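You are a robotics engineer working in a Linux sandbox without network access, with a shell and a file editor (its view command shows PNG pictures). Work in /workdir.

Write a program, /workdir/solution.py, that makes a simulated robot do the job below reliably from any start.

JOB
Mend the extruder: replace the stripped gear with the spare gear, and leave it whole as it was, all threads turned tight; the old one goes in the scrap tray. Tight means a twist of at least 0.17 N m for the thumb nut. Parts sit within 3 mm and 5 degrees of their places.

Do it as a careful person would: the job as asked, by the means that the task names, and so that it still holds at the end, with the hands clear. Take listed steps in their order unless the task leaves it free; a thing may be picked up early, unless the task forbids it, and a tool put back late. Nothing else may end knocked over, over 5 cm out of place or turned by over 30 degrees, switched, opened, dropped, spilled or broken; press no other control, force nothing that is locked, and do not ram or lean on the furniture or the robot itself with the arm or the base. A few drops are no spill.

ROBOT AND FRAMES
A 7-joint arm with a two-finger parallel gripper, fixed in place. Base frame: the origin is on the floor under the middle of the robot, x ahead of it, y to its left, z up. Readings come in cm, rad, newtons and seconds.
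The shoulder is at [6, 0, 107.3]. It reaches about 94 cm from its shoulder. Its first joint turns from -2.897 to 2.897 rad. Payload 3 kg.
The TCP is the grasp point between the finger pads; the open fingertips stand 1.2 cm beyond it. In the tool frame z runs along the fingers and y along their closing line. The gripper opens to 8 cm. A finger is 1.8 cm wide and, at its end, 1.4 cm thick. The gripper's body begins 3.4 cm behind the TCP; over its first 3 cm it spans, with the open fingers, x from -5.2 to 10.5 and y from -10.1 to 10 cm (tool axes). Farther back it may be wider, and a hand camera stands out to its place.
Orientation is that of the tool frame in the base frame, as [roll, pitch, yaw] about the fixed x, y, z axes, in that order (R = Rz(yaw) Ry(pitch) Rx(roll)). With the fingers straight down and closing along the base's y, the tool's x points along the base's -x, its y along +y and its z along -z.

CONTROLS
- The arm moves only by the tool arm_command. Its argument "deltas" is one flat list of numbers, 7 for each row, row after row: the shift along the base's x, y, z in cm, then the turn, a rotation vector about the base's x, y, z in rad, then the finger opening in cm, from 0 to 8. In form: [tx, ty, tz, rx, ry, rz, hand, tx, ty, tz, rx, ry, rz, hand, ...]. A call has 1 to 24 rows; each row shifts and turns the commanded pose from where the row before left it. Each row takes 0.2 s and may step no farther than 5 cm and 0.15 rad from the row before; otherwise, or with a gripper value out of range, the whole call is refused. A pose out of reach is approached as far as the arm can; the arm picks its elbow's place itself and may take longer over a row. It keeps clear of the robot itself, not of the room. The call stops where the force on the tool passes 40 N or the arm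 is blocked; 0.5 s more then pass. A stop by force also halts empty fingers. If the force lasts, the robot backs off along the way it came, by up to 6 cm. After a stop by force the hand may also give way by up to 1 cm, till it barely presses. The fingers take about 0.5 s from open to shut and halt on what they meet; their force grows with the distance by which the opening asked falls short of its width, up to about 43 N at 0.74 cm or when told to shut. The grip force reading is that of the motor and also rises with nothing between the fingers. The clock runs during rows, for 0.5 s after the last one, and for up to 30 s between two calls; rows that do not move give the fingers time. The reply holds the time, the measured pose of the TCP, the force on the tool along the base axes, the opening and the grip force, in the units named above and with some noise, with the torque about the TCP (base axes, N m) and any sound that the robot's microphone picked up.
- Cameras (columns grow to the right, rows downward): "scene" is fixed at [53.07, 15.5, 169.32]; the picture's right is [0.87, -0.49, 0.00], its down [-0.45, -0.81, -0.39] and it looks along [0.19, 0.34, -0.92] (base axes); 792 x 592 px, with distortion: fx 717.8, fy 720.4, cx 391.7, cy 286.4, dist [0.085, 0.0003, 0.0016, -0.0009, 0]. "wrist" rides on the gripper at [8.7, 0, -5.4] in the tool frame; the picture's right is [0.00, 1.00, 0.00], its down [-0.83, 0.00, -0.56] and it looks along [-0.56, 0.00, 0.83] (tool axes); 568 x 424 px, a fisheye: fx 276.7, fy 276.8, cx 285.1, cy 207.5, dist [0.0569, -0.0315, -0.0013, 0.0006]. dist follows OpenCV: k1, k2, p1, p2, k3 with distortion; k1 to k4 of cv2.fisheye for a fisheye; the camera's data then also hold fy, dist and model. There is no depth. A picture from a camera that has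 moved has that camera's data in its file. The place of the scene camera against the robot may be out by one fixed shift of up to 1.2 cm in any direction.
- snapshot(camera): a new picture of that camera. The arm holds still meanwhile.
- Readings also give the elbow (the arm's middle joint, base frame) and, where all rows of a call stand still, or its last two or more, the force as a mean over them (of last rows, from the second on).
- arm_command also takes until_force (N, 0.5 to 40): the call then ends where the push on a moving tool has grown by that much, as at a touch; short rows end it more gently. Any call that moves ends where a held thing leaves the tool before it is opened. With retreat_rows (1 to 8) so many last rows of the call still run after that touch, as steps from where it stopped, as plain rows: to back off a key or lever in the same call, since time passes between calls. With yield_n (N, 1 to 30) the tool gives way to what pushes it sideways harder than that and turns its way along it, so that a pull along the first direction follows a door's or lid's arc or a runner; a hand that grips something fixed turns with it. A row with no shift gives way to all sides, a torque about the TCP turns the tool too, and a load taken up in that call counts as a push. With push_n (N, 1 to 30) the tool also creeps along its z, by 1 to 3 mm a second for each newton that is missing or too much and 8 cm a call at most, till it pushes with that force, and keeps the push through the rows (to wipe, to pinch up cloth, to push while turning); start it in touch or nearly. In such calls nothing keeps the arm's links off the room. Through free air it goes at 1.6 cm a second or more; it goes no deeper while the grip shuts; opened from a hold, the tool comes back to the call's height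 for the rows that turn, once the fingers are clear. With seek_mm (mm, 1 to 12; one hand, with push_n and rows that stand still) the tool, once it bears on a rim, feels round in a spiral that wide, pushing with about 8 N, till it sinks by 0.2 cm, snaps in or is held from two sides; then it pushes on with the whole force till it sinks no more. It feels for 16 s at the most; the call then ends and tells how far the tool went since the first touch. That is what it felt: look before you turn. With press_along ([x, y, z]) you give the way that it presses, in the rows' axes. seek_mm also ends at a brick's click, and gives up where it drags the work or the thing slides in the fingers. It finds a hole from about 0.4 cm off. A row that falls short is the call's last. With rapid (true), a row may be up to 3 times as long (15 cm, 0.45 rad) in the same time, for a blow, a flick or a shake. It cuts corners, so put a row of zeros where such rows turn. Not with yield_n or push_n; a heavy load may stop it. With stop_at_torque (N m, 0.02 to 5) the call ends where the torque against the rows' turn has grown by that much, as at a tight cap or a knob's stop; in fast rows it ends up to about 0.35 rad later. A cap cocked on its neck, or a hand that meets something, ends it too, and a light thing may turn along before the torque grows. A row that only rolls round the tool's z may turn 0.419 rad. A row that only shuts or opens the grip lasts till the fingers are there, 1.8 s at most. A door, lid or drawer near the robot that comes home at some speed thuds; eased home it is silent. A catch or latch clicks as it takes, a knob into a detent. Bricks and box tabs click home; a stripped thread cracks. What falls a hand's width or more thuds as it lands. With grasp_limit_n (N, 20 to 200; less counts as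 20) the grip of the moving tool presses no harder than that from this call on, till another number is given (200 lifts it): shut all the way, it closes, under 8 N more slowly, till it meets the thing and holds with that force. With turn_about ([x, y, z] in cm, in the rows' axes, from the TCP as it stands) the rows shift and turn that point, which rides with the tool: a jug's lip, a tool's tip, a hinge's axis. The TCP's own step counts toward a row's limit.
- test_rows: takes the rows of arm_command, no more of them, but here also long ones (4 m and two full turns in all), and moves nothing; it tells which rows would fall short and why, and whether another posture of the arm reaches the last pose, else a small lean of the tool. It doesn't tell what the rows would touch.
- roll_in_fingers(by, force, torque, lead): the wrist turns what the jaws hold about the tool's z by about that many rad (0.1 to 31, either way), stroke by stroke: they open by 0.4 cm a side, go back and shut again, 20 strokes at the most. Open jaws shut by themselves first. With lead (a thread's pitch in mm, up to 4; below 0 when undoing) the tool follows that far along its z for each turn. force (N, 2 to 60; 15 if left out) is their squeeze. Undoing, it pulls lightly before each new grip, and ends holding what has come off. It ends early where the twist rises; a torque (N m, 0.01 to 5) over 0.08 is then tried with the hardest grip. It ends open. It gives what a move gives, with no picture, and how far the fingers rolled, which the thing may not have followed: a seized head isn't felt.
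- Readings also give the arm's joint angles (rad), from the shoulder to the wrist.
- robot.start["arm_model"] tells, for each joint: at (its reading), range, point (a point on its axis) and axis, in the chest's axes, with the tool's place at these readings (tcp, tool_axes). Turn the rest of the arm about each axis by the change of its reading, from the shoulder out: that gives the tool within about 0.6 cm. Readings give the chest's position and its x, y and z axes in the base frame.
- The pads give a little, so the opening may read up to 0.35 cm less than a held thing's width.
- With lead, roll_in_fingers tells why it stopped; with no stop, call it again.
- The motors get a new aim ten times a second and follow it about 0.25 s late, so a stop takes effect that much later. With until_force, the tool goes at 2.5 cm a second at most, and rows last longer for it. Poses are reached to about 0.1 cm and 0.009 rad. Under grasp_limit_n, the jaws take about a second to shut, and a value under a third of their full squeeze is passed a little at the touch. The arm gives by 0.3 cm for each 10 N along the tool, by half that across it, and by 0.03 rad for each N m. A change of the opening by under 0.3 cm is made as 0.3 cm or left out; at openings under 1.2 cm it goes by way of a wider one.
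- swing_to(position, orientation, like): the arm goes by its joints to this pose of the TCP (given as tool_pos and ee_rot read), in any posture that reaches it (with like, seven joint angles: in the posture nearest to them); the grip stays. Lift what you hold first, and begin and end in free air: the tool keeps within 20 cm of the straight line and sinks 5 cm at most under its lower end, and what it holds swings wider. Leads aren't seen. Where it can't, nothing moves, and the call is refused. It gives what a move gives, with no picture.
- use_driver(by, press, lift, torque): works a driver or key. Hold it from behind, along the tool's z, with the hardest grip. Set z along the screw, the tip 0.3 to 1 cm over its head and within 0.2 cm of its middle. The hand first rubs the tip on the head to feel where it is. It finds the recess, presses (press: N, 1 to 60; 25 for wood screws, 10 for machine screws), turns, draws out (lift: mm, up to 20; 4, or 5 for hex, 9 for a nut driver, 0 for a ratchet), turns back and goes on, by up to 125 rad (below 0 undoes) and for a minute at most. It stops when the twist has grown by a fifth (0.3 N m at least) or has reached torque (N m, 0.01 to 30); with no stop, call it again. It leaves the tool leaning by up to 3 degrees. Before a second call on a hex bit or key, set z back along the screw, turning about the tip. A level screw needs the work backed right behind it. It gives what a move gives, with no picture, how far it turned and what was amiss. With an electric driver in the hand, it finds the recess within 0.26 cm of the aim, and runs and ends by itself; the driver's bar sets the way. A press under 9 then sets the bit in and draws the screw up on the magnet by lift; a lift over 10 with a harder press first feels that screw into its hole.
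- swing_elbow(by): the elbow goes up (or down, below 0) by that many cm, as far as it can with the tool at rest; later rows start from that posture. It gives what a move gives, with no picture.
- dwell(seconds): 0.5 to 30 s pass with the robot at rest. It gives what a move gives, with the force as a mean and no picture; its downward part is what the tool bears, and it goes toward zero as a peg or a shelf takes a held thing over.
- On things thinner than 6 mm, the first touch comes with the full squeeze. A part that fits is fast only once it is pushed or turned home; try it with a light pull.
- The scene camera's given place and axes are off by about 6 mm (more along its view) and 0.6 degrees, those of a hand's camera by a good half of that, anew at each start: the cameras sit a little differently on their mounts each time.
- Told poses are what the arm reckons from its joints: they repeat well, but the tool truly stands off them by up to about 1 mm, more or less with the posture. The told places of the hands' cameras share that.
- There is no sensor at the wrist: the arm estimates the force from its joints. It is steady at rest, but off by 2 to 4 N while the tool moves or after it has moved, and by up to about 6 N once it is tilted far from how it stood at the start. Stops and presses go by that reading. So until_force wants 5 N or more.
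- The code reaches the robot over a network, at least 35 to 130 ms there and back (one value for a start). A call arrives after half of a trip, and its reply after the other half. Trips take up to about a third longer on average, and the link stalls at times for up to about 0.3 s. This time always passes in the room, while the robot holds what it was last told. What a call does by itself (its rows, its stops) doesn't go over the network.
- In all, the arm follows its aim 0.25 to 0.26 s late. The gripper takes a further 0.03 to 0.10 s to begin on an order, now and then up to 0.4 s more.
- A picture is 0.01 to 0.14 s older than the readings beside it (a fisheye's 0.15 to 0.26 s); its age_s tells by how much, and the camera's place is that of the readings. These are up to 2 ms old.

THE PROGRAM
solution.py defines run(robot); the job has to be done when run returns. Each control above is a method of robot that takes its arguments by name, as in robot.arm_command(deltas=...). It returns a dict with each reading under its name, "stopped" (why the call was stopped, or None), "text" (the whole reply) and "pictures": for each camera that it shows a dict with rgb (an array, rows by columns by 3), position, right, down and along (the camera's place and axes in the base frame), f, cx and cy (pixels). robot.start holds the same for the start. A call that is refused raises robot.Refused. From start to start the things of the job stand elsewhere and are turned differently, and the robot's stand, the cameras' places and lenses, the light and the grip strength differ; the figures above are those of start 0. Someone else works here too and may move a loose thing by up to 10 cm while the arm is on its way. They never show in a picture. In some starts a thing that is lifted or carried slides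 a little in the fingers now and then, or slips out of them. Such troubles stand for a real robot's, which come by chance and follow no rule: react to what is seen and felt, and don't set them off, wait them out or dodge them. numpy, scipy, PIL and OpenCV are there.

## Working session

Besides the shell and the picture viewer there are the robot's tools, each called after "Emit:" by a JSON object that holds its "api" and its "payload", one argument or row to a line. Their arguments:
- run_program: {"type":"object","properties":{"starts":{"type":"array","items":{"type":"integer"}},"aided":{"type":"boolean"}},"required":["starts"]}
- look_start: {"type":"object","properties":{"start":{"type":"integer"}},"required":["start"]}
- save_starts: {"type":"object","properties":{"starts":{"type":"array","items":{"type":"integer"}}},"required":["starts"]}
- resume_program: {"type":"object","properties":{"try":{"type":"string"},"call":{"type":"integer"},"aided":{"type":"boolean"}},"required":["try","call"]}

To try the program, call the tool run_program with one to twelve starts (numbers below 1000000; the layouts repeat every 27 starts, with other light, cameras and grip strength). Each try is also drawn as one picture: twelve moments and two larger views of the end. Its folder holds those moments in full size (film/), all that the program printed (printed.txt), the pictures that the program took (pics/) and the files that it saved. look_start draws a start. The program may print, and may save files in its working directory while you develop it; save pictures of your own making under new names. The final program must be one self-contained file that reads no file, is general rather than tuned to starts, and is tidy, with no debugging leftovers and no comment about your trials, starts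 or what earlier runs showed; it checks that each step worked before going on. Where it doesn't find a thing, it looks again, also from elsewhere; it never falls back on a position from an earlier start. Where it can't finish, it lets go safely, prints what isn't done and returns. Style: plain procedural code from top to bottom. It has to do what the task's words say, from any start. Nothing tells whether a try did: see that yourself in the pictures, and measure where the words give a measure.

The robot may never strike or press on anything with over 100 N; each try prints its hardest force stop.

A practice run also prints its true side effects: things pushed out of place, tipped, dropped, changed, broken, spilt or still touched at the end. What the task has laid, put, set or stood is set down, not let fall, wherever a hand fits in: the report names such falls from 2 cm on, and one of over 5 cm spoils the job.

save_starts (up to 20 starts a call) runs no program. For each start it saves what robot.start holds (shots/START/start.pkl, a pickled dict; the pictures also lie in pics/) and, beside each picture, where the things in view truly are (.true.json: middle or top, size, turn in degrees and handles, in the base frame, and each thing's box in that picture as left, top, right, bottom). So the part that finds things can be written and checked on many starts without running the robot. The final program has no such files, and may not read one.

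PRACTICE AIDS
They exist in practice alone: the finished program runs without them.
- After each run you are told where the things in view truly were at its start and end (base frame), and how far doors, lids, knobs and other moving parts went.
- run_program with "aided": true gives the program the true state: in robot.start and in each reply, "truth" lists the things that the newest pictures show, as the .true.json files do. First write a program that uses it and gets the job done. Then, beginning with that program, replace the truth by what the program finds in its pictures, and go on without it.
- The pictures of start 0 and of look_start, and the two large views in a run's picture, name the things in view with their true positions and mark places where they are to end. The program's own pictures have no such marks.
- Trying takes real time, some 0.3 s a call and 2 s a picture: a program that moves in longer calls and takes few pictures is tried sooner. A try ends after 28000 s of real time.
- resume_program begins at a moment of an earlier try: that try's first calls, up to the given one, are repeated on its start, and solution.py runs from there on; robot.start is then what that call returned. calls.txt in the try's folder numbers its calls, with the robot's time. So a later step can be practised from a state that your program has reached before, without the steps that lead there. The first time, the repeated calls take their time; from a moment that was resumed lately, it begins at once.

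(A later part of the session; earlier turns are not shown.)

Emit:
{"api": "run_program", "payload": {
  "starts": [0,13,16,17,23,25],
  "aided": true
}}

```text
start 0: the program ran to its end; ended at 66 s after 50 calls; force stops 0; side effects: none; picture: runs/010_start0/film.png
truly, at the start (base frame, cm): extruder stand middle [67.7, 40.4, 81.5], turned -51.0 degrees; motor pinion middle [65.3, 43.3, 82.5], turned -51.0 degrees; spare gear middle [84.4, 35.4, 77.0], turned -51.0 degrees; drive gear middle [69.3, 38.4, 82.8], turned -51.0 degrees; gear cover middle [67.7, 40.4, 85.5], turned -51.0 degrees; thumb nut middle [63.6, 45.4, 86.6], turned -51.0 degrees; thumb nut middle [71.7, 35.5, 86.6], turned -51.0 degrees; stripped gear middle [67.2, 41.0, 82.6], turned -51.0 degrees; scrap tray top [56.0, 56.7, 76.4], turned -169.0 degrees; scrap tray middle [56.0, 56.7, 77.2], turned -169.0 degrees; orange filament spool middle [41.7, 70.0, 79.1], turned -30.0 degrees
truly, at the end (base frame, cm): extruder stand middle [67.7, 40.4, 81.5], turned -51.0 degrees; motor pinion middle [65.2, 43.4, 82.5], turned -51.0 degrees; spare gear middle [84.4, 35.4, 77.0], turned -51.0 degrees; drive gear middle [69.2, 38.5, 82.8], turned -51.0 degrees; gear cover middle [67.7, 40.4, 85.5], turned -51.0 degrees; thumb nut middle [63.6, 45.4, 86.6], turned -66.0 degrees; thumb nut middle [71.7, 35.5, 86.6], turned -51.0 degrees; stripped gear middle [67.1, 41.0, 82.6], turned -51.0 degrees; scrap tray top [56.0, 56.7, 76.4], turned -169.0 degrees; scrap tray middle [56.0, 56.7, 77.2], turned -169.0 degrees; orange filament spool middle [41.7, 70.0, 79.1], turned -30.0 degrees; extruder leaflet middle [85.3, 73.8, 89.3], turned -45.0 degrees; tangled failed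 print middle [87.3, 43.5, 76.7], turned -45.0 degrees; kitchen scale middle [57.3, 91.2, 76.9], turned -45.0 degrees; bed up button middle [94.6, 45.7, 81.2], slid to -0.0 (shut 0.0, open 0.2); home button middle [97.9, 48.9, 81.2], slid to -0.0 (shut 0.0, open 0.2)
truly, parts that move: kitchen scale tare button slides from 0 (shut) to 2 (open) mm: -0 at the start, -0 to -0 on the way, -0 at the end; bed up button slides from 0 (shut) to 2 (open) mm: -0 at the start, -0 to -0 on the way, -0 at the end; bed down button slides from 0 (shut) to 2 (open) mm: -0 at the start, -0 to -0 on the way, -0 at the end; motors free button slides from 0 (shut) to 2 (open) mm: -0 at the start, -0 to -0 on the way, -0 at the end; stop button slides from 0 (shut) to 2 (open) mm: -0 at the start, -0 to -0 on the way, -0 at the end; fan dial turns from -60 (shut) to 60 (open) degrees: -60 at the start, -60 to -60 on the way, -60 at the end; home button slides from 0 (shut) to 2 (open) mm: -0 at the start, -0 to -0 on the way, -0 at the end; heat button slides from 0 (shut) to 2 (open) mm: -0 at the start, -0 to -0 on the way, -0 at the end
start 0 [34.41, 37.82, 104.82] h-0.00 F [-0.3, 0.1, 0.2] Tz 0.0 w 8.0  
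grip 25 [63.66, 45.34, 87.33] h0.58 F [0.8, 0.0, 0.5] Tz -0.05 w 2.27  
([63.6, 45.4, 86.6], -51.0, -51.0)
undo 0.10 27 [63.65, 45.35, 87.33] h0.82 F [-0.5, 0.3, 0.6] Tz 0.13 w 2.29  
undo 30 [63.63, 45.36, 87.34] h1.62 F [-0.4, 0.3, 0.3] Tz 0.12 w 2.29  
([63.6, 45.4, 86.6], 9.0, -51.0)
do 0.10 35 [63.67, 45.35, 87.33] h0.48 F [1.1, 0.8, 0.7] Tz -0.01 w 2.25 stopped in row 24: the torque grew by the amount asked; the  
do 0.15 36 [63.67, 45.34, 87.33] h0.37 F [-0.1, 0.2, 0.8] Tz -0.07 w 2.25 stopped in row 4: the torque grew by the amount asked; the c 
do 0.20 38 [63.68, 45.34, 87.33] h0.35 F [0.8, 0.0, 0.1] Tz -0.07 w 2.25 stopped in row 2: the torque grew by the amount asked; the c 
([63.6, 45.4, 86.6], -55.0, -51.0)
do 0.25 39 [63.68, 45.34, 87.33] h0.32 F [0.3, -0.1, -0.1] Tz -0.12 w 2.25 stopped in row 3: the torque grew by the amount asked; the c 
do 0.30 40 [63.68, 45.34, 87.33] h0.25 F [-0.1, -0.4, -0.4] Tz -0.05 w 2.25 stopped in row 3: the torque grew by the amount asked; the c 
([63.6, 45.4, 86.6], -60.0, -51.0)
do 0.35 41 [63.67, 45.34, 87.33] h0.23 F [0.7, -1.6, 1.0] Tz -0.06 w 2.25 stopped in row 3: the torque grew by the amount asked; the c 
do 0.40 42 [63.68, 45.34, 87.33] h0.16 F [0.6, 0.9, 0.2] Tz -0.06 w 2.26 stopped in row 3: the torque grew by the amount asked; the c 
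([63.6, 45.4, 86.6], -63.0, -51.0)
do 0.50 46 [63.68, 45.32, 87.34] h-0.43 F [-1.4, -0.7, -0.8] Tz 0.08 w 2.26 stopped in row 13: the torque grew by the amount asked; the  
do 0.60 53 [63.65, 45.32, 87.35] h-1.62 F [0.6, 0.3, -0.9] Tz 0.21 w 2.3  
([63.6, 45.4, 86.6], -66.0, -51.0)
grip 54 [63.65, 45.33, 87.35] h-1.63 F [-0.4, -0.2, -1.8] Tz 0.01 w 3.6  
[84.4 35.4 77. ]
      spare gear [84.4, 35.4, 77.0] -51.0 0
[56.  56.7 76.4]
      scrap tray None -169.0 None
      scrap tray [56.0, 56.7, 77.2] -169.0 0
real 160.11136102676392 sim 66.3

start 13: the program ran to its end; ended at 72 s after 51 calls; force stops 0; side effects: none; picture: runs/010_start13/film.png
truly, at the start (base frame, cm): extruder stand middle [67.6, 45.2, 81.5], turned 8.0 degrees; motor pinion middle [63.8, 44.6, 82.5], turned 8.0 degrees; spare gear middle [69.6, 19.9, 77.0], turned -149.0 degrees; drive gear middle [70.1, 45.5, 82.8], turned 8.0 degrees; axle spacer middle [66.8, 45.1, 84.3], turned 8.0 degrees; thrust bearing middle [70.1, 45.5, 84.5], turned 8.0 degrees; gear cover middle [67.6, 45.2, 85.5], turned 8.0 degrees; thumb nut middle [61.3, 44.3, 86.6], turned 8.0 degrees; thumb nut middle [73.9, 46.1, 86.6], turned 8.0 degrees; stripped gear middle [66.8, 45.1, 82.6], turned 8.0 degrees; scrap tray top [43.1, 48.8, 76.4], turned -45.0 degrees
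truly, at the end (base frame, cm): extruder stand middle [67.6, 45.2, 81.5], turned 8.0 degrees; motor pinion middle [63.8, 44.7, 82.5], turned 8.0 degrees; spare gear middle [69.6, 19.9, 77.0], turned -149.0 degrees; drive gear middle [70.1, 45.5, 82.8], turned 8.0 degrees; axle spacer middle [66.8, 45.1, 84.3], turned 8.0 degrees; thrust bearing middle [70.1, 45.5, 84.5], turned 8.0 degrees; gear cover middle [67.6, 45.2, 85.5], turned 8.0 degrees; thumb nut middle [61.3, 44.3, 86.6], turned -8.0 degrees; thumb nut middle [73.9, 46.0, 86.6], turned 8.0 degrees; stripped gear middle [66.8, 45.1, 82.6], turned 8.0 degrees; scrap tray top [43.1, 48.8, 76.4], turned -45.0 degrees; scrap tray middle [43.1, 48.8, 77.2], turned -45.0 degrees; orange filament spool middle [34.6, 62.9, 79.1], turned -30.0 degrees; kitchen scale tare button middle [48.0, 74.2, 77.9], slid to -0.0 (shut 0.0, open 0.2); extruder leaflet middle [76.7, 66.1, 89.3], turned -45.0 degrees; kitchen scale middle [50.2, 84.1, 76.9], turned -45.0 degrees
truly, parts that move: kitchen scale tare button slides from 0 (shut) to 2 (open) mm: -0 at the start, -0 to -0 on the way, -0 at the end; bed up button slides from 0 (shut) to 2 (open) mm: -0 at the start, -0 to -0 on the way, -0 at the end; bed down button slides from 0 (shut) to 2 (open) mm: -0 at the start, -0 to -0 on the way, -0 at the end; motors free button slides from 0 (shut) to 2 (open) mm: -0 at the start, -0 to -0 on the way, -0 at the end; stop button slides from 0 (shut) to 2 (open) mm: -0 at the start, -0 to -0 on the way, -0 at the end; home button slides from 0 (shut) to 2 (open) mm: -0 at the start, -0 to -0 on the way, -0 at the end
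start 0 [40.41, 7.27, 109.28] h-0.00 F [0.1, 0.0, 0.0] Tz 0.0 w 8.0  
grip 27 [61.36, 44.13, 87.35] h0.63 F [-1.3, -1.8, -0.9] Tz 0.01 w 2.29  
([61.3, 44.3, 86.6], 8.0, 8.0)
undo 0.10 28 [61.36, 44.14, 87.35] h0.65 F [-2.0, 0.5, -0.9] Tz -0.13 w 2.29 stopped in row 3: the torque grew by the amount asked; the c 
undo 0.15 30 [61.36, 44.14, 87.35] h0.89 F [-1.6, 1.5, -0.4] Tz 0.05 w 2.29  
undo 32 [61.36, 44.13, 87.35] h1.69 F [-1.9, 0.6, 1.4] Tz -0.18 w 2.29  
([61.3, 44.3, 86.6], 69.0, 8.0)
do 0.10 34 [61.36, 44.13, 87.35] h1.51 F [-1.2, 0.3, -0.1] Tz -0.05 w 2.29 stopped in row 5: the torque grew by the amount asked; the c 
do 0.15 41 [61.36, 44.13, 87.35] h0.36 F [-2.0, 0.1, 1.2] Tz -0.23 w 2.25 stopped in row 24: the torque grew by the amount asked; the  
do 0.20 42 [61.36, 44.13, 87.35] h0.34 F [-2.7, 0.7, 0.2] Tz -0.32 w 2.25 stopped in row 2: the torque grew by the amount asked; the c 
([61.3, 44.3, 86.6], 5.0, 8.0)
do 0.25 43 [61.35, 44.13, 87.36] h0.31 F [-1.6, 0.0, -1.5] Tz -0.29 w 2.25 stopped in row 3: the torque grew by the amount asked; the c 
do 0.30 44 [61.35, 44.13, 87.36] h0.26 F [-1.3, 0.2, -1.6] Tz -0.32 w 2.25 stopped in row 3: the torque grew by the amount asked; the c 
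([61.3, 44.3, 86.6], 0.0, 8.0)
do 0.35 45 [61.36, 44.13, 87.36] h0.22 F [-1.1, 0.2, 0.3] Tz -0.25 w 2.25 stopped in row 3: the torque grew by the amount asked; the c 
do 0.40 46 [61.36, 44.13, 87.36] h0.17 F [-2.0, 2.4, 0.0] Tz -0.13 w 2.26 stopped in row 3: the torque grew by the amount asked; the c 
([61.3, 44.3, 86.6], -4.0, 8.0)
do 0.50 51 [61.31, 44.16, 87.36] h-0.48 F [-2.8, 0.0, -1.3] Tz -0.11 w 2.26 stopped in row 14: the torque grew by the amount asked; the  
do 0.60 59 [61.35, 44.14, 87.39] h-1.66 F [-1.4, 0.9, -0.8] Tz 0.24 w 2.29  
([61.3, 44.3, 86.6], -8.0, 8.0)
grip 60 [61.35, 44.14, 87.39] h-1.68 F [-2.1, 1.5, -0.7] Tz -0.05 w 3.6  
[69.6 19.9 77. ]
      spare gear [69.6, 19.9, 77.0] -149.0 0
[43.1 48.8 76.4]
      scrap tray None -45.0 None
      scrap tray [43.1, 48.8, 77.2] -45.0 0
real 182.1880238056183 sim 71.7

start 16: the program ran to its end; ended at 63 s after 51 calls; force stops 0; side effects: none; picture: runs/010_start16/film.png
truly, at the start (base frame, cm): extruder stand middle [60.0, 38.4, 81.5], turned -34.0 degrees; motor pinion middle [56.9, 40.5, 82.5], turned -34.0 degrees; spare gear middle [44.5, 26.7, 77.0], turned -10.0 degrees; drive gear middle [62.2, 36.9, 82.8], turned -34.0 degrees; gear cover middle [60.0, 38.4, 85.5], turned -34.0 degrees; thumb nut middle [54.7, 41.9, 86.6], turned -34.0 degrees; thumb nut middle [65.4, 34.8, 86.6], turned -34.0 degrees; stripped gear middle [59.4, 38.8, 82.6], turned -34.0 degrees; scrap tray top [66.2, 16.4, 76.4], turned 36.0 degrees; orange filament spool middle [34.6, 48.8, 79.1], turned -30.0 degrees; kitchen scale tare button middle [48.0, 60.0, 77.9], slid to -0.0 (shut 0.0, open 0.2)
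truly, at the end (base frame, cm): extruder stand middle [60.0, 38.3, 81.5], turned -34.0 degrees; motor pinion middle [56.9, 40.5, 82.5], turned -34.0 degrees; spare gear middle [44.5, 26.7, 77.0], turned -10.0 degrees; drive gear middle [62.2, 36.9, 82.8], turned -34.0 degrees; axle spacer middle [59.4, 38.8, 84.3], turned -34.0 degrees; thrust bearing middle [62.2, 36.9, 84.5], turned -34.0 degrees; gear cover middle [60.0, 38.3, 85.5], turned -34.0 degrees; thumb nut middle [54.7, 41.9, 86.6], turned -50.0 degrees; thumb nut middle [65.4, 34.8, 86.6], turned -34.0 degrees; stripped gear middle [59.4, 38.8, 82.6], turned -34.0 degrees; scrap tray top [66.2, 16.4, 76.4], turned 36.0 degrees; scrap tray middle [66.2, 16.4, 77.2], turned 36.0 degrees; tangled failed print middle [80.3, 22.3, 76.7], turned -45.0 degrees; bed up button middle [87.5, 24.5, 81.2], slid to -0.0 (shut 0.0, open 0.2); bed down button middle [89.8, 22.2, 81.2], slid to -0.0 (shut 0.0, open 0.2); motors free button middle [92.0, 20.0, 81.2], slid to -0.0 (shut 0.0, open 0.2)
truly, parts that move: kitchen scale tare button slides from 0 (shut) to 2 (open) mm: -0 at the start, -0 to -0 on the way, -0 at the end; bed up button slides from 0 (shut) to 2 (open) mm: -0 at the start, -0 to -0 on the way, -0 at the end; bed down button slides from 0 (shut) to 2 (open) mm: -0 at the start, -0 to -0 on the way, -0 at the end; home button slides from 0 (shut) to 2 (open) mm: -0 at the start, -0 to -0 on the way, -0 at the end; motors free button slides from 0 (shut) to 2 (open) mm: -0 at the start, -0 to -0 on the way, -0 at the end; heat button slides from 0 (shut) to 2 (open) mm: -0 at the start, -0 to -0 on the way, -0 at the end
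start 0 [15.88, 51.67, 104.34] h0.00 F [0.0, 0.0, 0.0] Tz -0.02 w 8.0  
grip 23 [54.71, 41.96, 87.36] h0.62 F [0.0, 0.4, 2.2] Tz 0.14 w 2.27  
([54.7, 41.9, 86.6], -34.0, -34.0)
undo 0.10 24 [54.71, 41.96, 87.36] h0.65 F [-0.5, 0.7, 3.2] Tz 0.04 w 2.25 stopped in row 3: the torque grew by the amount asked; the c 
undo 0.15 27 [54.72, 41.95, 87.36] h0.89 F [0.7, 0.2, 2.2] Tz -0.02 w 2.25  
undo 29 [54.76, 41.94, 87.37] h1.69 F [0.0, -0.3, 2.6] Tz -0.01 w 2.25  
([54.7, 41.9, 86.6], 23.0, -34.0)
do 0.10 31 [54.75, 41.94, 87.37] h1.55 F [0.8, 0.5, 2.9] Tz 0.08 w 2.25 stopped in row 4: the torque grew by the amount asked; the c 
do 0.15 34 [54.73, 41.94, 87.36] h1.09 F [0.0, 0.7, 2.2] Tz 0.19 w 2.25 stopped in row 11: the torque grew by the amount asked; the  
do 0.20 37 [54.72, 41.97, 87.36] h0.48 F [-2.1, 1.6, 2.8] Tz -0.12 w 2.25 stopped in row 14: the torque grew by the amount asked; the  
([54.7, 41.9, 86.6], -46.0, -34.0)
do 0.25 38 [54.72, 41.97, 87.36] h0.47 F [-0.5, 1.2, 0.7] Tz -0.13 w 2.25 stopped in row 2: the torque grew by the amount asked; the c 
do 0.30 39 [54.72, 41.97, 87.36] h0.45 F [0.2, 0.0, 1.9] Tz -0.14 w 2.25 stopped in row 2: the torque grew by the amount asked; the c 
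([54.7, 41.9, 86.6], -47.0, -34.0)
do 0.35 40 [54.73, 41.97, 87.36] h0.43 F [-0.1, 2.1, 1.7] Tz -0.11 w 2.25 stopped in row 2: the torque grew by the amount asked; the c 
do 0.40 41 [54.73, 41.97, 87.36] h0.41 F [0.9, 1.2, 2.1] Tz 0.13 w 2.25 stopped in row 3: the torque grew by the amount asked; the c 
([54.7, 41.9, 86.6], -49.0, -34.0)
do 0.50 44 [54.7, 41.99, 87.36] h-0.12 F [-0.9, -0.2, 2.1] Tz -0.05 w 2.25 stopped in row 12: the torque grew by the amount asked; the  
do 0.60 52 [54.71, 42.03, 87.35] h-1.30 F [0.3, 2.1, 0.9] Tz 0.3 w 2.29  
([54.7, 41.9, 86.6], -50.0, -34.0)
grip 53 [54.71, 42.03, 87.35] h-1.31 F [0.3, 1.9, 0.4] Tz -0.07 w 3.57  
[44.5 26.7 77. ]
      spare gear [44.5, 26.7, 77.0] -10.0 0
[66.2 16.4 76.4]
      scrap tray None 36.0 None
      scrap tray [66.2, 16.4, 77.2] 36.0 0
real 162.39028000831604 sim 63.2

start 17: the program ran to its end; ended at 52 s after 44 calls; force stops 1, the hardest at 74 N; side effects: none; picture: runs/010_start17/film.png
truly, at the start (base frame, cm): extruder stand middle [64.1, 47.4, 81.5], turned -51.0 degrees; motor pinion middle [61.7, 50.4, 82.5], turned -51.0 degrees; spare gear middle [80.0, 43.1, 77.0], turned 6.0 degrees; drive gear middle [65.7, 45.4, 82.8], turned -51.0 degrees; axle spacer middle [63.6, 48.0, 84.3], turned -51.0 degrees; thrust bearing middle [65.7, 45.4, 84.5], turned -51.0 degrees; gear cover middle [64.1, 47.4, 85.5], turned -51.0 degrees; thumb nut middle [60.1, 52.4, 86.6], turned -51.0 degrees; thumb nut middle [68.1, 42.4, 86.6], turned -51.0 degrees; stripped gear middle [63.6, 48.0, 82.6], turned -51.0 degrees; scrap tray top [50.2, 62.9, 76.4], turned -45.0 degrees
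truly, at the end (base frame, cm): extruder stand middle [64.3, 47.0, 81.5], turned -52.0 degrees; motor pinion middle [61.9, 49.9, 82.5], turned -52.0 degrees; spare gear middle [80.0, 43.1, 77.0], turned 6.0 degrees; drive gear middle [65.8, 45.0, 82.8], turned -52.0 degrees; thrust bearing middle [65.8, 45.0, 84.5], turned -52.0 degrees; gear cover middle [64.3, 46.9, 85.5], turned -52.0 degrees; thumb nut middle [60.3, 52.0, 86.6], turned -48.0 degrees; thumb nut middle [68.3, 41.9, 86.6], turned -49.0 degrees; stripped gear middle [63.8, 47.6, 82.6], turned -52.0 degrees; scrap tray top [50.2, 62.9, 76.4], turned -45.0 degrees; scrap tray middle [50.2, 62.9, 77.2], turned -45.0 degrees; orange filament spool middle [41.7, 77.1, 79.1], turned -30.0 degrees; kitchen scale tare button middle [55.1, 88.3, 77.9], slid to -0.0 (shut 0.0, open 0.2); extruder leaflet middle [84.1, 79.9, 89.3], turned -47.0 degrees; kitchen scale middle [57.3, 98.3, 76.9], turned -45.0 degrees; tangled failed print middle [87.3, 50.6, 76.7], turned -45.0 degrees
truly, parts that move: kitchen scale tare button slides from 0 (shut) to 2 (open) mm: -0 at the start, -0 to -0 on the way, -0 at the end; bed up button slides from 0 (shut) to 2 (open) mm: -0 at the start, -0 to -0 on the way, -0 at the end; bed down button slides from 0 (shut) to 2 (open) mm: -0 at the start, -0 to -0 on the way, -0 at the end; home button slides from 0 (shut) to 2 (open) mm: -0 at the start, -0 to -0 on the way, -0 at the end; motors free button slides from 0 (shut) to 2 (open) mm: -0 at the start, -0 to -0 on the way, -0 at the end; heat button slides from 0 (shut) to 2 (open) mm: -0 at the start, -0 to -0 on the way, -0 at the end; stop button slides from 0 (shut) to 2 (open) mm: -0 at the start, -0 to -0 on the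 way, -0 at the end; fan dial turns from -60 (shut) to 60 (open) degrees: -60 at the start, -60 to -60 on the way, -60 at the end
start 0 [49.15, 8.66, 104.77] h0.00 F [-0.1, -0.1, 0.0] Tz 0.01 w 8.01  
grip 25 [68.11, 42.43, 87.31] h0.68 F [1.8, -1.0, 0.6] Tz -0.02 w 2.29  
([68.1, 42.4, 86.6], -51.0, -51.0)
undo 0.10 26 [68.11, 42.43, 87.31] h0.70 F [0.3, -1.3, 0.7] Tz 0.14 w 2.29 stopped in row 2: the torque grew by the amount asked; the c 
undo 0.15 27 [68.11, 42.43, 87.31] h0.76 F [0.6, -0.6, 0.5] Tz 0.07 w 2.29 stopped in row 3: the torque grew by the amount asked; the c 
undo 0.20 29 [68.32, 42.12, 87.32] h0.88 F [2.1, -7.2, 2.2] Tz 0.1 w 2.26 stopped in row 6: the force on the tool passed its limit at  {'stops so far': '1, the hardest at 74 N'}
undo 0.25 32 [68.28, 42.15, 87.32] h1.11 F [0.9, -6.8, 2.8] Tz -0.03 w 2.26  {'stops so far': '1, the hardest at 74 N'}
undo 34 [68.21, 42.19, 87.31] h1.91 F [-0.8, -5.7, 2.0] Tz -0.06 w 2.26  {'stops so far': '1, the hardest at 74 N'}
([68.3, 42.0, 86.6], 33.0, -51.0)
do 0.10 35 [68.22, 42.19, 87.31] h1.86 F [1.0, 0.3, 0.1] Tz 0.02 w 2.26 stopped in row 3: the torque grew by the amount asked; the c {'stops so far': '1, the hardest at 74 N'}
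do 0.15 36 [68.25, 42.2, 87.31] h1.68 F [0.1, 0.0, 0.8] Tz 0.12 w 2.26 stopped in row 5: the torque grew by the amount asked; the c {'stops so far': '1, the hardest at 74 N'}
do 0.20 42 [68.39, 42.04, 87.33] h0.48 F [2.9, -4.4, -0.6] Tz 0.22 w 2.26  {'stops so far': '1, the hardest at 74 N'}
([68.3, 41.9, 86.6], -49.0, -52.0)
grip 44 [68.39, 42.03, 87.32] h0.48 F [-0.2, -1.3, -1.2] Tz 0.13 w 3.56  {'stops so far': '1, the hardest at 74 N'}
[80.  43.1 77. ]
      spare gear [80.0, 43.1, 77.0] 6.0 0
[50.2 62.9 76.4]
      scrap tray None -45.0 None
      scrap tray [50.2, 62.9, 77.2] -45.0 0
real 127.44400358200073 sim 52.2

start 23: the program ran to its end; ended at 63 s after 49 calls; force stops 0; side effects: none; picture: runs/010_start23/film.png
truly, at the start (base frame, cm): extruder stand middle [53.3, 64.9, 81.5], turned -49.0 degrees; motor pinion middle [50.7, 67.8, 82.5], turned -49.0 degrees; spare gear middle [41.3, 61.8, 77.0], turned -179.0 degrees; drive gear middle [54.9, 63.0, 82.8], turned -49.0 degrees; thrust bearing middle [54.9, 63.0, 84.5], turned -49.0 degrees; gear cover middle [53.3, 64.9, 85.5], turned -49.0 degrees; thumb nut middle [49.0, 69.7, 86.6], turned -49.0 degrees; thumb nut middle [57.5, 60.1, 86.6], turned -49.0 degrees; stripped gear middle [52.7, 65.5, 82.6], turned -49.0 degrees; scrap tray top [32.5, 66.5, 76.4], turned -45.0 degrees
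truly, at the end (base frame, cm): extruder stand middle [53.3, 64.9, 81.5], turned -49.0 degrees; motor pinion middle [50.8, 67.7, 82.5], turned -49.0 degrees; spare gear middle [41.3, 61.8, 77.0], turned -179.0 degrees; drive gear middle [54.9, 63.0, 82.8], turned -49.0 degrees; axle spacer middle [52.8, 65.4, 84.3], turned -49.0 degrees; thrust bearing middle [54.9, 63.0, 84.5], turned -49.0 degrees; gear cover middle [53.3, 64.9, 85.5], turned -49.0 degrees; thumb nut middle [49.0, 69.7, 86.6], turned -49.0 degrees; thumb nut middle [57.5, 60.1, 86.6], turned -63.0 degrees; stripped gear middle [52.7, 65.5, 82.6], turned -49.0 degrees; scrap tray top [32.5, 66.5, 76.4], turned -45.0 degrees; scrap tray middle [32.5, 66.5, 77.2], turned -45.0 degrees; orange filament spool middle [24.0, 80.6, 79.1], turned -30.0 degrees; kitchen scale tare button middle [37.4, 91.9, 77.9], slid to -0.0 (shut 0.0, open 0.2); extruder leaflet middle [66.1, 83.8, 89.3], turned -45.0 degrees; kitchen scale middle [39.6, 101.8, 76.9], turned -45.0 degrees
truly, parts that move: kitchen scale tare button slides from 0 (shut) to 2 (open) mm: -0 at the start, -0 to -0 on the way, -0 at the end; bed up button slides from 0 (shut) to 2 (open) mm: -0 at the start, -0 to -0 on the way, -0 at the end; bed down button slides from 0 (shut) to 2 (open) mm: -0 at the start, -0 to -0 on the way, -0 at the end; motors free button slides from 0 (shut) to 2 (open) mm: -0 at the start, -0 to -0 on the way, -0 at the end; stop button slides from 0 (shut) to 2 (open) mm: -0 at the start, -0 to -0 on the way, -0 at the end; fan dial turns from -60 (shut) to 60 (open) degrees: -60 at the start, -60 to -60 on the way, -60 at the end; home button slides from 0 (shut) to 2 (open) mm: -0 at the start, -0 to -0 on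 the way, -0 at the end; heat button slides from 0 (shut) to 2 (open) mm: -0 at the start, -0 to -0 on the way, -0 at the end
start 0 [6.71, 41.83, 104.95] h-0.00 F [0.0, 0.1, 0.0] Tz -0.01 w 7.99  
grip 26 [57.48, 60.06, 87.25] h0.94 F [-1.3, 0.1, 0.8] Tz -0.12 w 2.26  
([57.5, 60.1, 86.6], -49.0, -49.0)
undo 0.10 27 [57.48, 60.06, 87.26] h0.96 F [0.2, 0.4, 0.8] Tz 0.01 w 2.26 stopped in row 2: the torque grew by the amount asked; the c 
undo 0.15 30 [57.48, 60.06, 87.26] h1.19 F [-0.1, 0.3, -0.7] Tz -0.02 w 2.26  
undo 32 [57.47, 60.06, 87.28] h1.99 F [0.2, 0.0, 1.2] Tz -0.06 w 2.26  
([57.5, 60.1, 86.6], 11.0, -49.0)
do 0.10 38 [57.48, 60.06, 87.26] h1.16 F [-1.4, -0.3, 0.8] Tz -0.28 w 2.26 stopped in row 18: the torque grew by the amount asked; the  
do 0.15 39 [57.48, 60.06, 87.26] h1.11 F [-0.7, -0.1, 0.7] Tz -0.19 w 2.26 stopped in row 3: the torque grew by the amount asked; the c 
do 0.20 40 [57.48, 60.06, 87.26] h1.03 F [0.5, -0.4, 0.6] Tz 0.09 w 2.26 stopped in row 3: the torque grew by the amount asked; the c 
([57.5, 60.1, 86.6], -45.0, -49.0)
do 0.25 42 [57.48, 60.06, 87.27] h0.84 F [0.5, 0.7, 0.7] Tz -0.07 w 2.26 stopped in row 5: the torque grew by the amount asked; the c 
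do 0.30 43 [57.48, 60.06, 87.26] h0.77 F [0.3, 0.4, 1.6] Tz -0.15 w 2.26 stopped in row 3: the torque grew by the amount asked; the c 
([57.5, 60.1, 86.6], -59.0, -49.0)
do 0.35 45 [57.48, 60.06, 87.26] h0.74 F [-0.2, 0.1, 1.2] Tz -0.4 w 2.26 stopped in row 3: the torque grew by the amount asked; the c 
do 0.40 46 [57.48, 60.06, 87.26] h0.72 F [-0.6, 1.2, 0.7] Tz 0.1 w 2.26 stopped in row 2: the torque grew by the amount asked; the c 
([57.5, 60.1, 86.6], -62.0, -49.0)
do 0.50 52 [57.48, 60.05, 87.27] h-0.47 F [0.7, 0.3, 1.4] Tz 0.24 w 2.29  
grip 53 [57.48, 60.04, 87.27] h-0.48 F [0.1, -0.3, 1.5] Tz -0.11 w 3.59  
[41.3 61.8 77. ]
      spare gear [41.3, 61.8, 77.0] -179.0 0
[32.5 66.5 76.4]
      scrap tray None -45.0 None
      scrap tray [32.5, 66.5, 77.2] -45.0 0
real 161.82162284851074 sim 62.7

start 25: the program ran to its end; ended at 63 s after 51 calls; force stops 0; side effects: none; picture: runs/010_start25/film.png
truly, at the start (base frame, cm): extruder stand middle [51.2, 37.1, 81.5], turned 3.0 degrees; motor pinion middle [47.4, 36.9, 82.5], turned 3.0 degrees; spare gear middle [64.1, 50.7, 77.0], turned -132.0 degrees; drive gear middle [53.7, 37.2, 82.8], turned 3.0 degrees; gear cover middle [51.2, 37.1, 85.5], turned 3.0 degrees; thumb nut middle [44.8, 36.8, 86.6], turned 3.0 degrees; thumb nut middle [57.6, 37.4, 86.6], turned 3.0 degrees; stripped gear middle [50.4, 37.1, 82.6], turned 3.0 degrees; scrap tray top [41.8, 53.0, 76.4], turned 49.0 degrees
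truly, at the end (base frame, cm): extruder stand middle [51.2, 37.1, 81.5], turned 3.0 degrees; motor pinion middle [47.4, 36.9, 82.5], turned 3.0 degrees; spare gear middle [64.1, 50.7, 77.0], turned -132.0 degrees; drive gear middle [53.7, 37.2, 82.8], turned 3.0 degrees; gear cover middle [51.2, 37.1, 85.5], turned 3.0 degrees; thumb nut middle [44.8, 36.8, 86.6], turned -12.0 degrees; thumb nut middle [57.6, 37.4, 86.6], turned 3.0 degrees; stripped gear middle [50.4, 37.1, 82.6], turned 3.0 degrees; scrap tray top [41.8, 53.0, 76.4], turned 49.0 degrees; scrap tray middle [41.8, 53.0, 77.2], turned 49.0 degrees; extruder leaflet middle [42.9, 75.3, 89.3], turned -2.0 degrees; tangled failed print middle [66.0, 57.5, 76.7], turned 0.0 degrees; kitchen scale tare button middle [16.5, 61.4, 77.9], slid to -0.0 (shut 0.0, open 0.2); orange filament spool middle [15.0, 44.0, 79.1], turned 15.0 degrees; bed up button middle [69.6, 64.2, 81.2], slid to -0.0 (shut 0.0, open 0.2); home button middle [69.6, 68.8, 81.2], slid to -0.0 (shut 0.0, open 0.2)
truly, parts that move: bed up button slides from 0 (shut) to 2 (open) mm: -0 at the start, -0 to -0 on the way, -0 at the end; kitchen scale tare button slides from 0 (shut) to 2 (open) mm: -0 at the start, -0 to -0 on the way, -0 at the end; home button slides from 0 (shut) to 2 (open) mm: -0 at the start, -0 to -0 on the way, -0 at the end; bed down button slides from 0 (shut) to 2 (open) mm: -0 at the start, -0 to -0 on the way, -0 at the end; motors free button slides from 0 (shut) to 2 (open) mm: -0 at the start, -0 to -0 on the way, -0 at the end; heat button slides from 0 (shut) to 2 (open) mm: -0 at the start, -0 to -0 on the way, -0 at the end; stop button slides from 0 (shut) to 2 (open) mm: -0 at the start, -0 to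 -0 on the way, -0 at the end
start 0 [47.3, 10.91, 105.35] h0.00 F [0.0, 0.0, 0.0] Tz 0.01 w 8.0  
grip 25 [44.82, 36.74, 87.3] h0.68 F [-2.9, 0.4, -0.6] Tz 0.18 w 2.27  
([44.8, 36.8, 86.6], 3.0, 3.0)
undo 0.10 26 [44.82, 36.75, 87.31] h0.70 F [-0.8, 0.2, 0.6] Tz 0.14 w 2.27 stopped in row 2: the torque grew by the amount asked; the c 
undo 0.15 27 [44.82, 36.75, 87.32] h0.74 F [-1.4, 0.2, -2.0] Tz 0.07 w 2.25 stopped in row 3: the torque grew by the amount asked; the c 
undo 0.20 28 [44.82, 36.75, 87.32] h0.77 F [-1.6, -1.1, 0.0] Tz 0.06 w 2.25 stopped in row 3: the torque grew by the amount asked; the c 
undo 0.25 30 [44.82, 36.75, 87.32] h1.01 F [-2.0, 0.0, -0.4] Tz -0.16 w 2.25  
undo 33 [44.81, 36.75, 87.32] h1.81 F [-0.5, 0.7, -1.1] Tz -0.02 w 2.25  
([44.8, 36.8, 86.6], 60.0, 3.0)
do 0.10 37 [44.82, 36.75, 87.31] h0.95 F [-1.1, -0.6, -1.1] Tz 0.11 w 2.25 stopped in row 19: the torque grew by the amount asked; the  
do 0.15 39 [44.82, 36.75, 87.31] h0.83 F [-2.0, 1.3, -1.7] Tz -0.02 w 2.25 stopped in row 3: the torque grew by the amount asked; the c 
do 0.20 40 [44.82, 36.75, 87.31] h0.69 F [-3.8, -1.5, 0.5] Tz -0.27 w 2.25 stopped in row 4: the torque grew by the amount asked; the c 
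([44.8, 36.8, 86.6], -5.0, 3.0)
do 0.25 41 [44.82, 36.75, 87.31] h0.67 F [-1.4, -0.2, -0.9] Tz -0.39 w 2.25 stopped in row 2: the torque grew by the amount asked; the c 
do 0.30 42 [44.83, 36.76, 87.31] h0.65 F [-3.1, 1.4, -1.5] Tz -0.21 w 2.25 stopped in row 3: the torque grew by the amount asked; the c 
([44.8, 36.8, 86.6], -8.0, 3.0)
do 0.35 44 [44.83, 36.76, 87.31] h0.61 F [-3.3, 0.8, 0.4] Tz -0.15 w 2.25 stopped in row 3: the torque grew by the amount asked; the c 
do 0.40 45 [44.83, 36.76, 87.31] h0.57 F [-2.2, -1.3, -2.5] Tz -0.02 w 2.25 stopped in row 3: the torque grew by the amount asked; the c 
([44.8, 36.8, 86.6], -11.0, 3.0)
do 0.50 52 [44.82, 36.74, 87.31] h-0.61 F [-2.2, -1.2, 1.3] Tz 0.21 w 2.27  
grip 53 [44.81, 36.75, 87.31] h-0.62 F [-3.1, -1.7, 0.3] Tz -0.08 w 3.58  
[64.1 50.7 77. ]
      spare gear [64.1, 50.7, 77.0] -132.0 0
[41.8 53.  76.4]
      scrap tray None 49.0 None
      scrap tray [41.8, 53.0, 77.2] 49.0 0
real 164.043452501297 sim 62.5
```

```bash
cd /workdir; for d in $(ls -d runs/* | tail -6); do echo $d; cat $d/printed.txt | sed -e 's/\[[0-9., ]*\] h/h/' -e 's/F \[.*\] Tz/Tz/' | cut -c1-62 | tr '\n' '|' | sed -e 's/stopped in row/S/g' -e 's/: the t[a-z ]*//g'; echo; done
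```

```text
runs/010_start0
start 0 h-0.00 Tz 0.0 w 8.0  |grip 25 h0.58 Tz -0.05 w 2.27  |([63.6, 45.4, 86.6], -51.0, -51.0)|undo 0.10 27 h0.82 Tz 0.13 w 2.29  |undo 30 h1.62 Tz 0.12 w 2.29  |([63.6, 45.4, 86.6], 9.0, -51.0)|do 0.10 35 h0.48 Tz -0.01 w 2.25 S 24|do 0.15 36 h0.37 Tz -0.07 w 2.25 S 4|do 0.20 38 h0.35 Tz -0.07 w 2.25 S 2|([63.6, 45.4, 86.6], -55.0, -51.0)|do 0.25 39 h0.32 Tz -0.12 w 2.25 S 3|do 0.30 40 h0.25 Tz -0.05 w 2.25 S 3|([63.6, 45.4, 86.6], -60.0, -51.0)|do 0.35 41 h0.23 Tz -0.06 w 2.25 S 3|do 0.40 42 h0.16 Tz -0.06 w 2.26 S 3|([63.6, 45.4, 86.6], -63.0, -51.0)|do 0.50 46 h-0.43 Tz 0.08 w 2.26 S 13|do 0.60 53 h-1.62 Tz 0.21 w 2.3  |([63.6, 45.4, 86.6], -66.0, -51.0)|grip 54 h-1.63 Tz 0.01 w 3.6  |[84.4 35.4 77. ]|      spare gear [84.4, 35.4, 77.0] -51.0 0|[56.  56.7 76.4]|      scrap tray None -169.0 None|      scrap tray [56.0, 56.7, 77.2] -169.0 0|real 160.11136102676392 sim 66.3|
runs/010_start13
start 0 h-0.00 Tz 0.0 w 8.0  |grip 27 h0.63 Tz 0.01 w 2.29  |([61.3, 44.3, 86.6], 8.0, 8.0)|undo 0.10 28 h0.65 Tz -0.13 w 2.29 S 3|undo 0.15 30 h0.89 Tz 0.05 w 2.29  |undo 32 h1.69 Tz -0.18 w 2.29  |([61.3, 44.3, 86.6], 69.0, 8.0)|do 0.10 34 h1.51 Tz -0.05 w 2.29 S 5|do 0.15 41 h0.36 Tz -0.23 w 2.25 S 24|do 0.20 42 h0.34 Tz -0.32 w 2.25 S 2|([61.3, 44.3, 86.6], 5.0, 8.0)|do 0.25 43 h0.31 Tz -0.29 w 2.25 S 3|do 0.30 44 h0.26 Tz -0.32 w 2.25 S 3|([61.3, 44.3, 86.6], 0.0, 8.0)|do 0.35 45 h0.22 Tz -0.25 w 2.25 S 3|do 0.40 46 h0.17 Tz -0.13 w 2.26 S 3|([61.3, 44.3, 86.6], -4.0, 8.0)|do 0.50 51 h-0.48 Tz -0.11 w 2.26 S 14|do 0.60 59 h-1.66 Tz 0.24 w 2.29  |([61.3, 44.3, 86.6], -8.0, 8.0)|grip 60 h-1.68 Tz -0.05 w 3.6  |[69.6 19.9 77. ]|      spare gear [69.6, 19.9, 77.0] -149.0 0|[43.1 48.8 76.4]|      scrap tray None -45.0 None|      scrap tray [43.1, 48.8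, 77.2] -45.0 0|real 182.1880238056183 sim 71.7|
runs/010_start16
start 0 h0.00 Tz -0.02 w 8.0  |grip 23 h0.62 Tz 0.14 w 2.27  |([54.7, 41.9, 86.6], -34.0, -34.0)|undo 0.10 24 h0.65 Tz 0.04 w 2.25 S 3|undo 0.15 27 h0.89 Tz -0.02 w 2.25  |undo 29 h1.69 Tz -0.01 w 2.25  |([54.7, 41.9, 86.6], 23.0, -34.0)|do 0.10 31 h1.55 Tz 0.08 w 2.25 S 4|do 0.15 34 h1.09 Tz 0.19 w 2.25 S 11|do 0.20 37 h0.48 Tz -0.12 w 2.25 S 14|([54.7, 41.9, 86.6], -46.0, -34.0)|do 0.25 38 h0.47 Tz -0.13 w 2.25 S 2|do 0.30 39 h0.45 Tz -0.14 w 2.25 S 2|([54.7, 41.9, 86.6], -47.0, -34.0)|do 0.35 40 h0.43 Tz -0.11 w 2.25 S 2|do 0.40 41 h0.41 Tz 0.13 w 2.25 S 3|([54.7, 41.9, 86.6], -49.0, -34.0)|do 0.50 44 h-0.12 Tz -0.05 w 2.25 S 12|do 0.60 52 h-1.30 Tz 0.3 w 2.29  |([54.7, 41.9, 86.6], -50.0, -34.0)|grip 53 h-1.31 Tz -0.07 w 3.57  |[44.5 26.7 77. ]|      spare gear [44.5, 26.7, 77.0] -10.0 0|[66.2 16.4 76.4]|      scrap tray None 36.0 None|      scrap tray [66.2, 16.4, 77.2] 36.0 0|real 162.39028000831604 sim 63.2|
runs/010_start17
start 0 h0.00 Tz 0.01 w 8.01  |grip 25 h0.68 Tz -0.02 w 2.29  |([68.1, 42.4, 86.6], -51.0, -51.0)|undo 0.10 26 h0.70 Tz 0.14 w 2.29 S 2|undo 0.15 27 h0.76 Tz 0.07 w 2.29 S 3|undo 0.20 29 h0.88 Tz 0.1 w 2.26 S 6: the force o|undo 0.25 32 h1.11 Tz -0.03 w 2.26  {'stops so far': '1, the h|undo 34 h1.91 Tz -0.06 w 2.26  {'stops so far': '1, the hardes|([68.3, 42.0, 86.6], 33.0, -51.0)|do 0.10 35 h1.86 Tz 0.02 w 2.26 S 3|do 0.15 36 h1.68 Tz 0.12 w 2.26 S 5|do 0.20 42 h0.48 Tz 0.22 w 2.26  {'stops so far': '1, the hard|([68.3, 41.9, 86.6], -49.0, -52.0)|grip 44 h0.48 Tz 0.13 w 3.56  {'stops so far': '1, the hardest|[80.  43.1 77. ]|      spare gear [80.0, 43.1, 77.0] 6.0 0|[50.2 62.9 76.4]|      scrap tray None -45.0 None|      scrap tray [50.2, 62.9, 77.2] -45.0 0|real 127.44400358200073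 sim 52.2|
runs/010_start23
start 0 h-0.00 Tz -0.01 w 7.99  |grip 26 h0.94 Tz -0.12 w 2.26  |([57.5, 60.1, 86.6], -49.0, -49.0)|undo 0.10 27 h0.96 Tz 0.01 w 2.26 S 2|undo 0.15 30 h1.19 Tz -0.02 w 2.26  |undo 32 h1.99 Tz -0.06 w 2.26  |([57.5, 60.1, 86.6], 11.0, -49.0)|do 0.10 38 h1.16 Tz -0.28 w 2.26 S 18|do 0.15 39 h1.11 Tz -0.19 w 2.26 S 3|do 0.20 40 h1.03 Tz 0.09 w 2.26 S 3|([57.5, 60.1, 86.6], -45.0, -49.0)|do 0.25 42 h0.84 Tz -0.07 w 2.26 S 5|do 0.30 43 h0.77 Tz -0.15 w 2.26 S 3|([57.5, 60.1, 86.6], -59.0, -49.0)|do 0.35 45 h0.74 Tz -0.4 w 2.26 S 3|do 0.40 46 h0.72 Tz 0.1 w 2.26 S 2|([57.5, 60.1, 86.6], -62.0, -49.0)|do 0.50 52 h-0.47 Tz 0.24 w 2.29  |grip 53 h-0.48 Tz -0.11 w 3.59  |[41.3 61.8 77. ]|      spare gear [41.3, 61.8, 77.0] -179.0 0|[32.5 66.5 76.4]|      scrap tray None -45.0 None|      scrap tray [32.5, 66.5, 77.2] -45.0 0|real 161.82162284851074 sim 62.7|
runs/010_start25
start 0 h0.00 Tz 0.01 w 8.0  |grip 25 h0.68 Tz 0.18 w 2.27  |([44.8, 36.8, 86.6], 3.0, 3.0)|undo 0.10 26 h0.70 Tz 0.14 w 2.27 S 2|undo 0.15 27 h0.74 Tz 0.07 w 2.25 S 3|undo 0.20 28 h0.77 Tz 0.06 w 2.25 S 3|undo 0.25 30 h1.01 Tz -0.16 w 2.25  |undo 33 h1.81 Tz -0.02 w 2.25  |([44.8, 36.8, 86.6], 60.0, 3.0)|do 0.10 37 h0.95 Tz 0.11 w 2.25 S 19|do 0.15 39 h0.83 Tz -0.02 w 2.25 S 3|do 0.20 40 h0.69 Tz -0.27 w 2.25 S 4|([44.8, 36.8, 86.6], -5.0, 3.0)|do 0.25 41 h0.67 Tz -0.39 w 2.25 S 2|do 0.30 42 h0.65 Tz -0.21 w 2.25 S 3|([44.8, 36.8, 86.6], -8.0, 3.0)|do 0.35 44 h0.61 Tz -0.15 w 2.25 S 3|do 0.40 45 h0.57 Tz -0.02 w 2.25 S 3|([44.8, 36.8, 86.6], -11.0, 3.0)|do 0.50 52 h-0.61 Tz 0.21 w 2.27  |grip 53 h-0.62 Tz -0.08 w 3.58  |[64.1 50.7 77. ]|      spare gear [64.1, 50.7, 77.0] -132.0 0|[41.8 53.  76.4]|      scrap tray None 49.0 None|      scrap tray [41.8, 53.0, 77.2] 49.0 0|real 164.043452501297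 sim 62.5|
```

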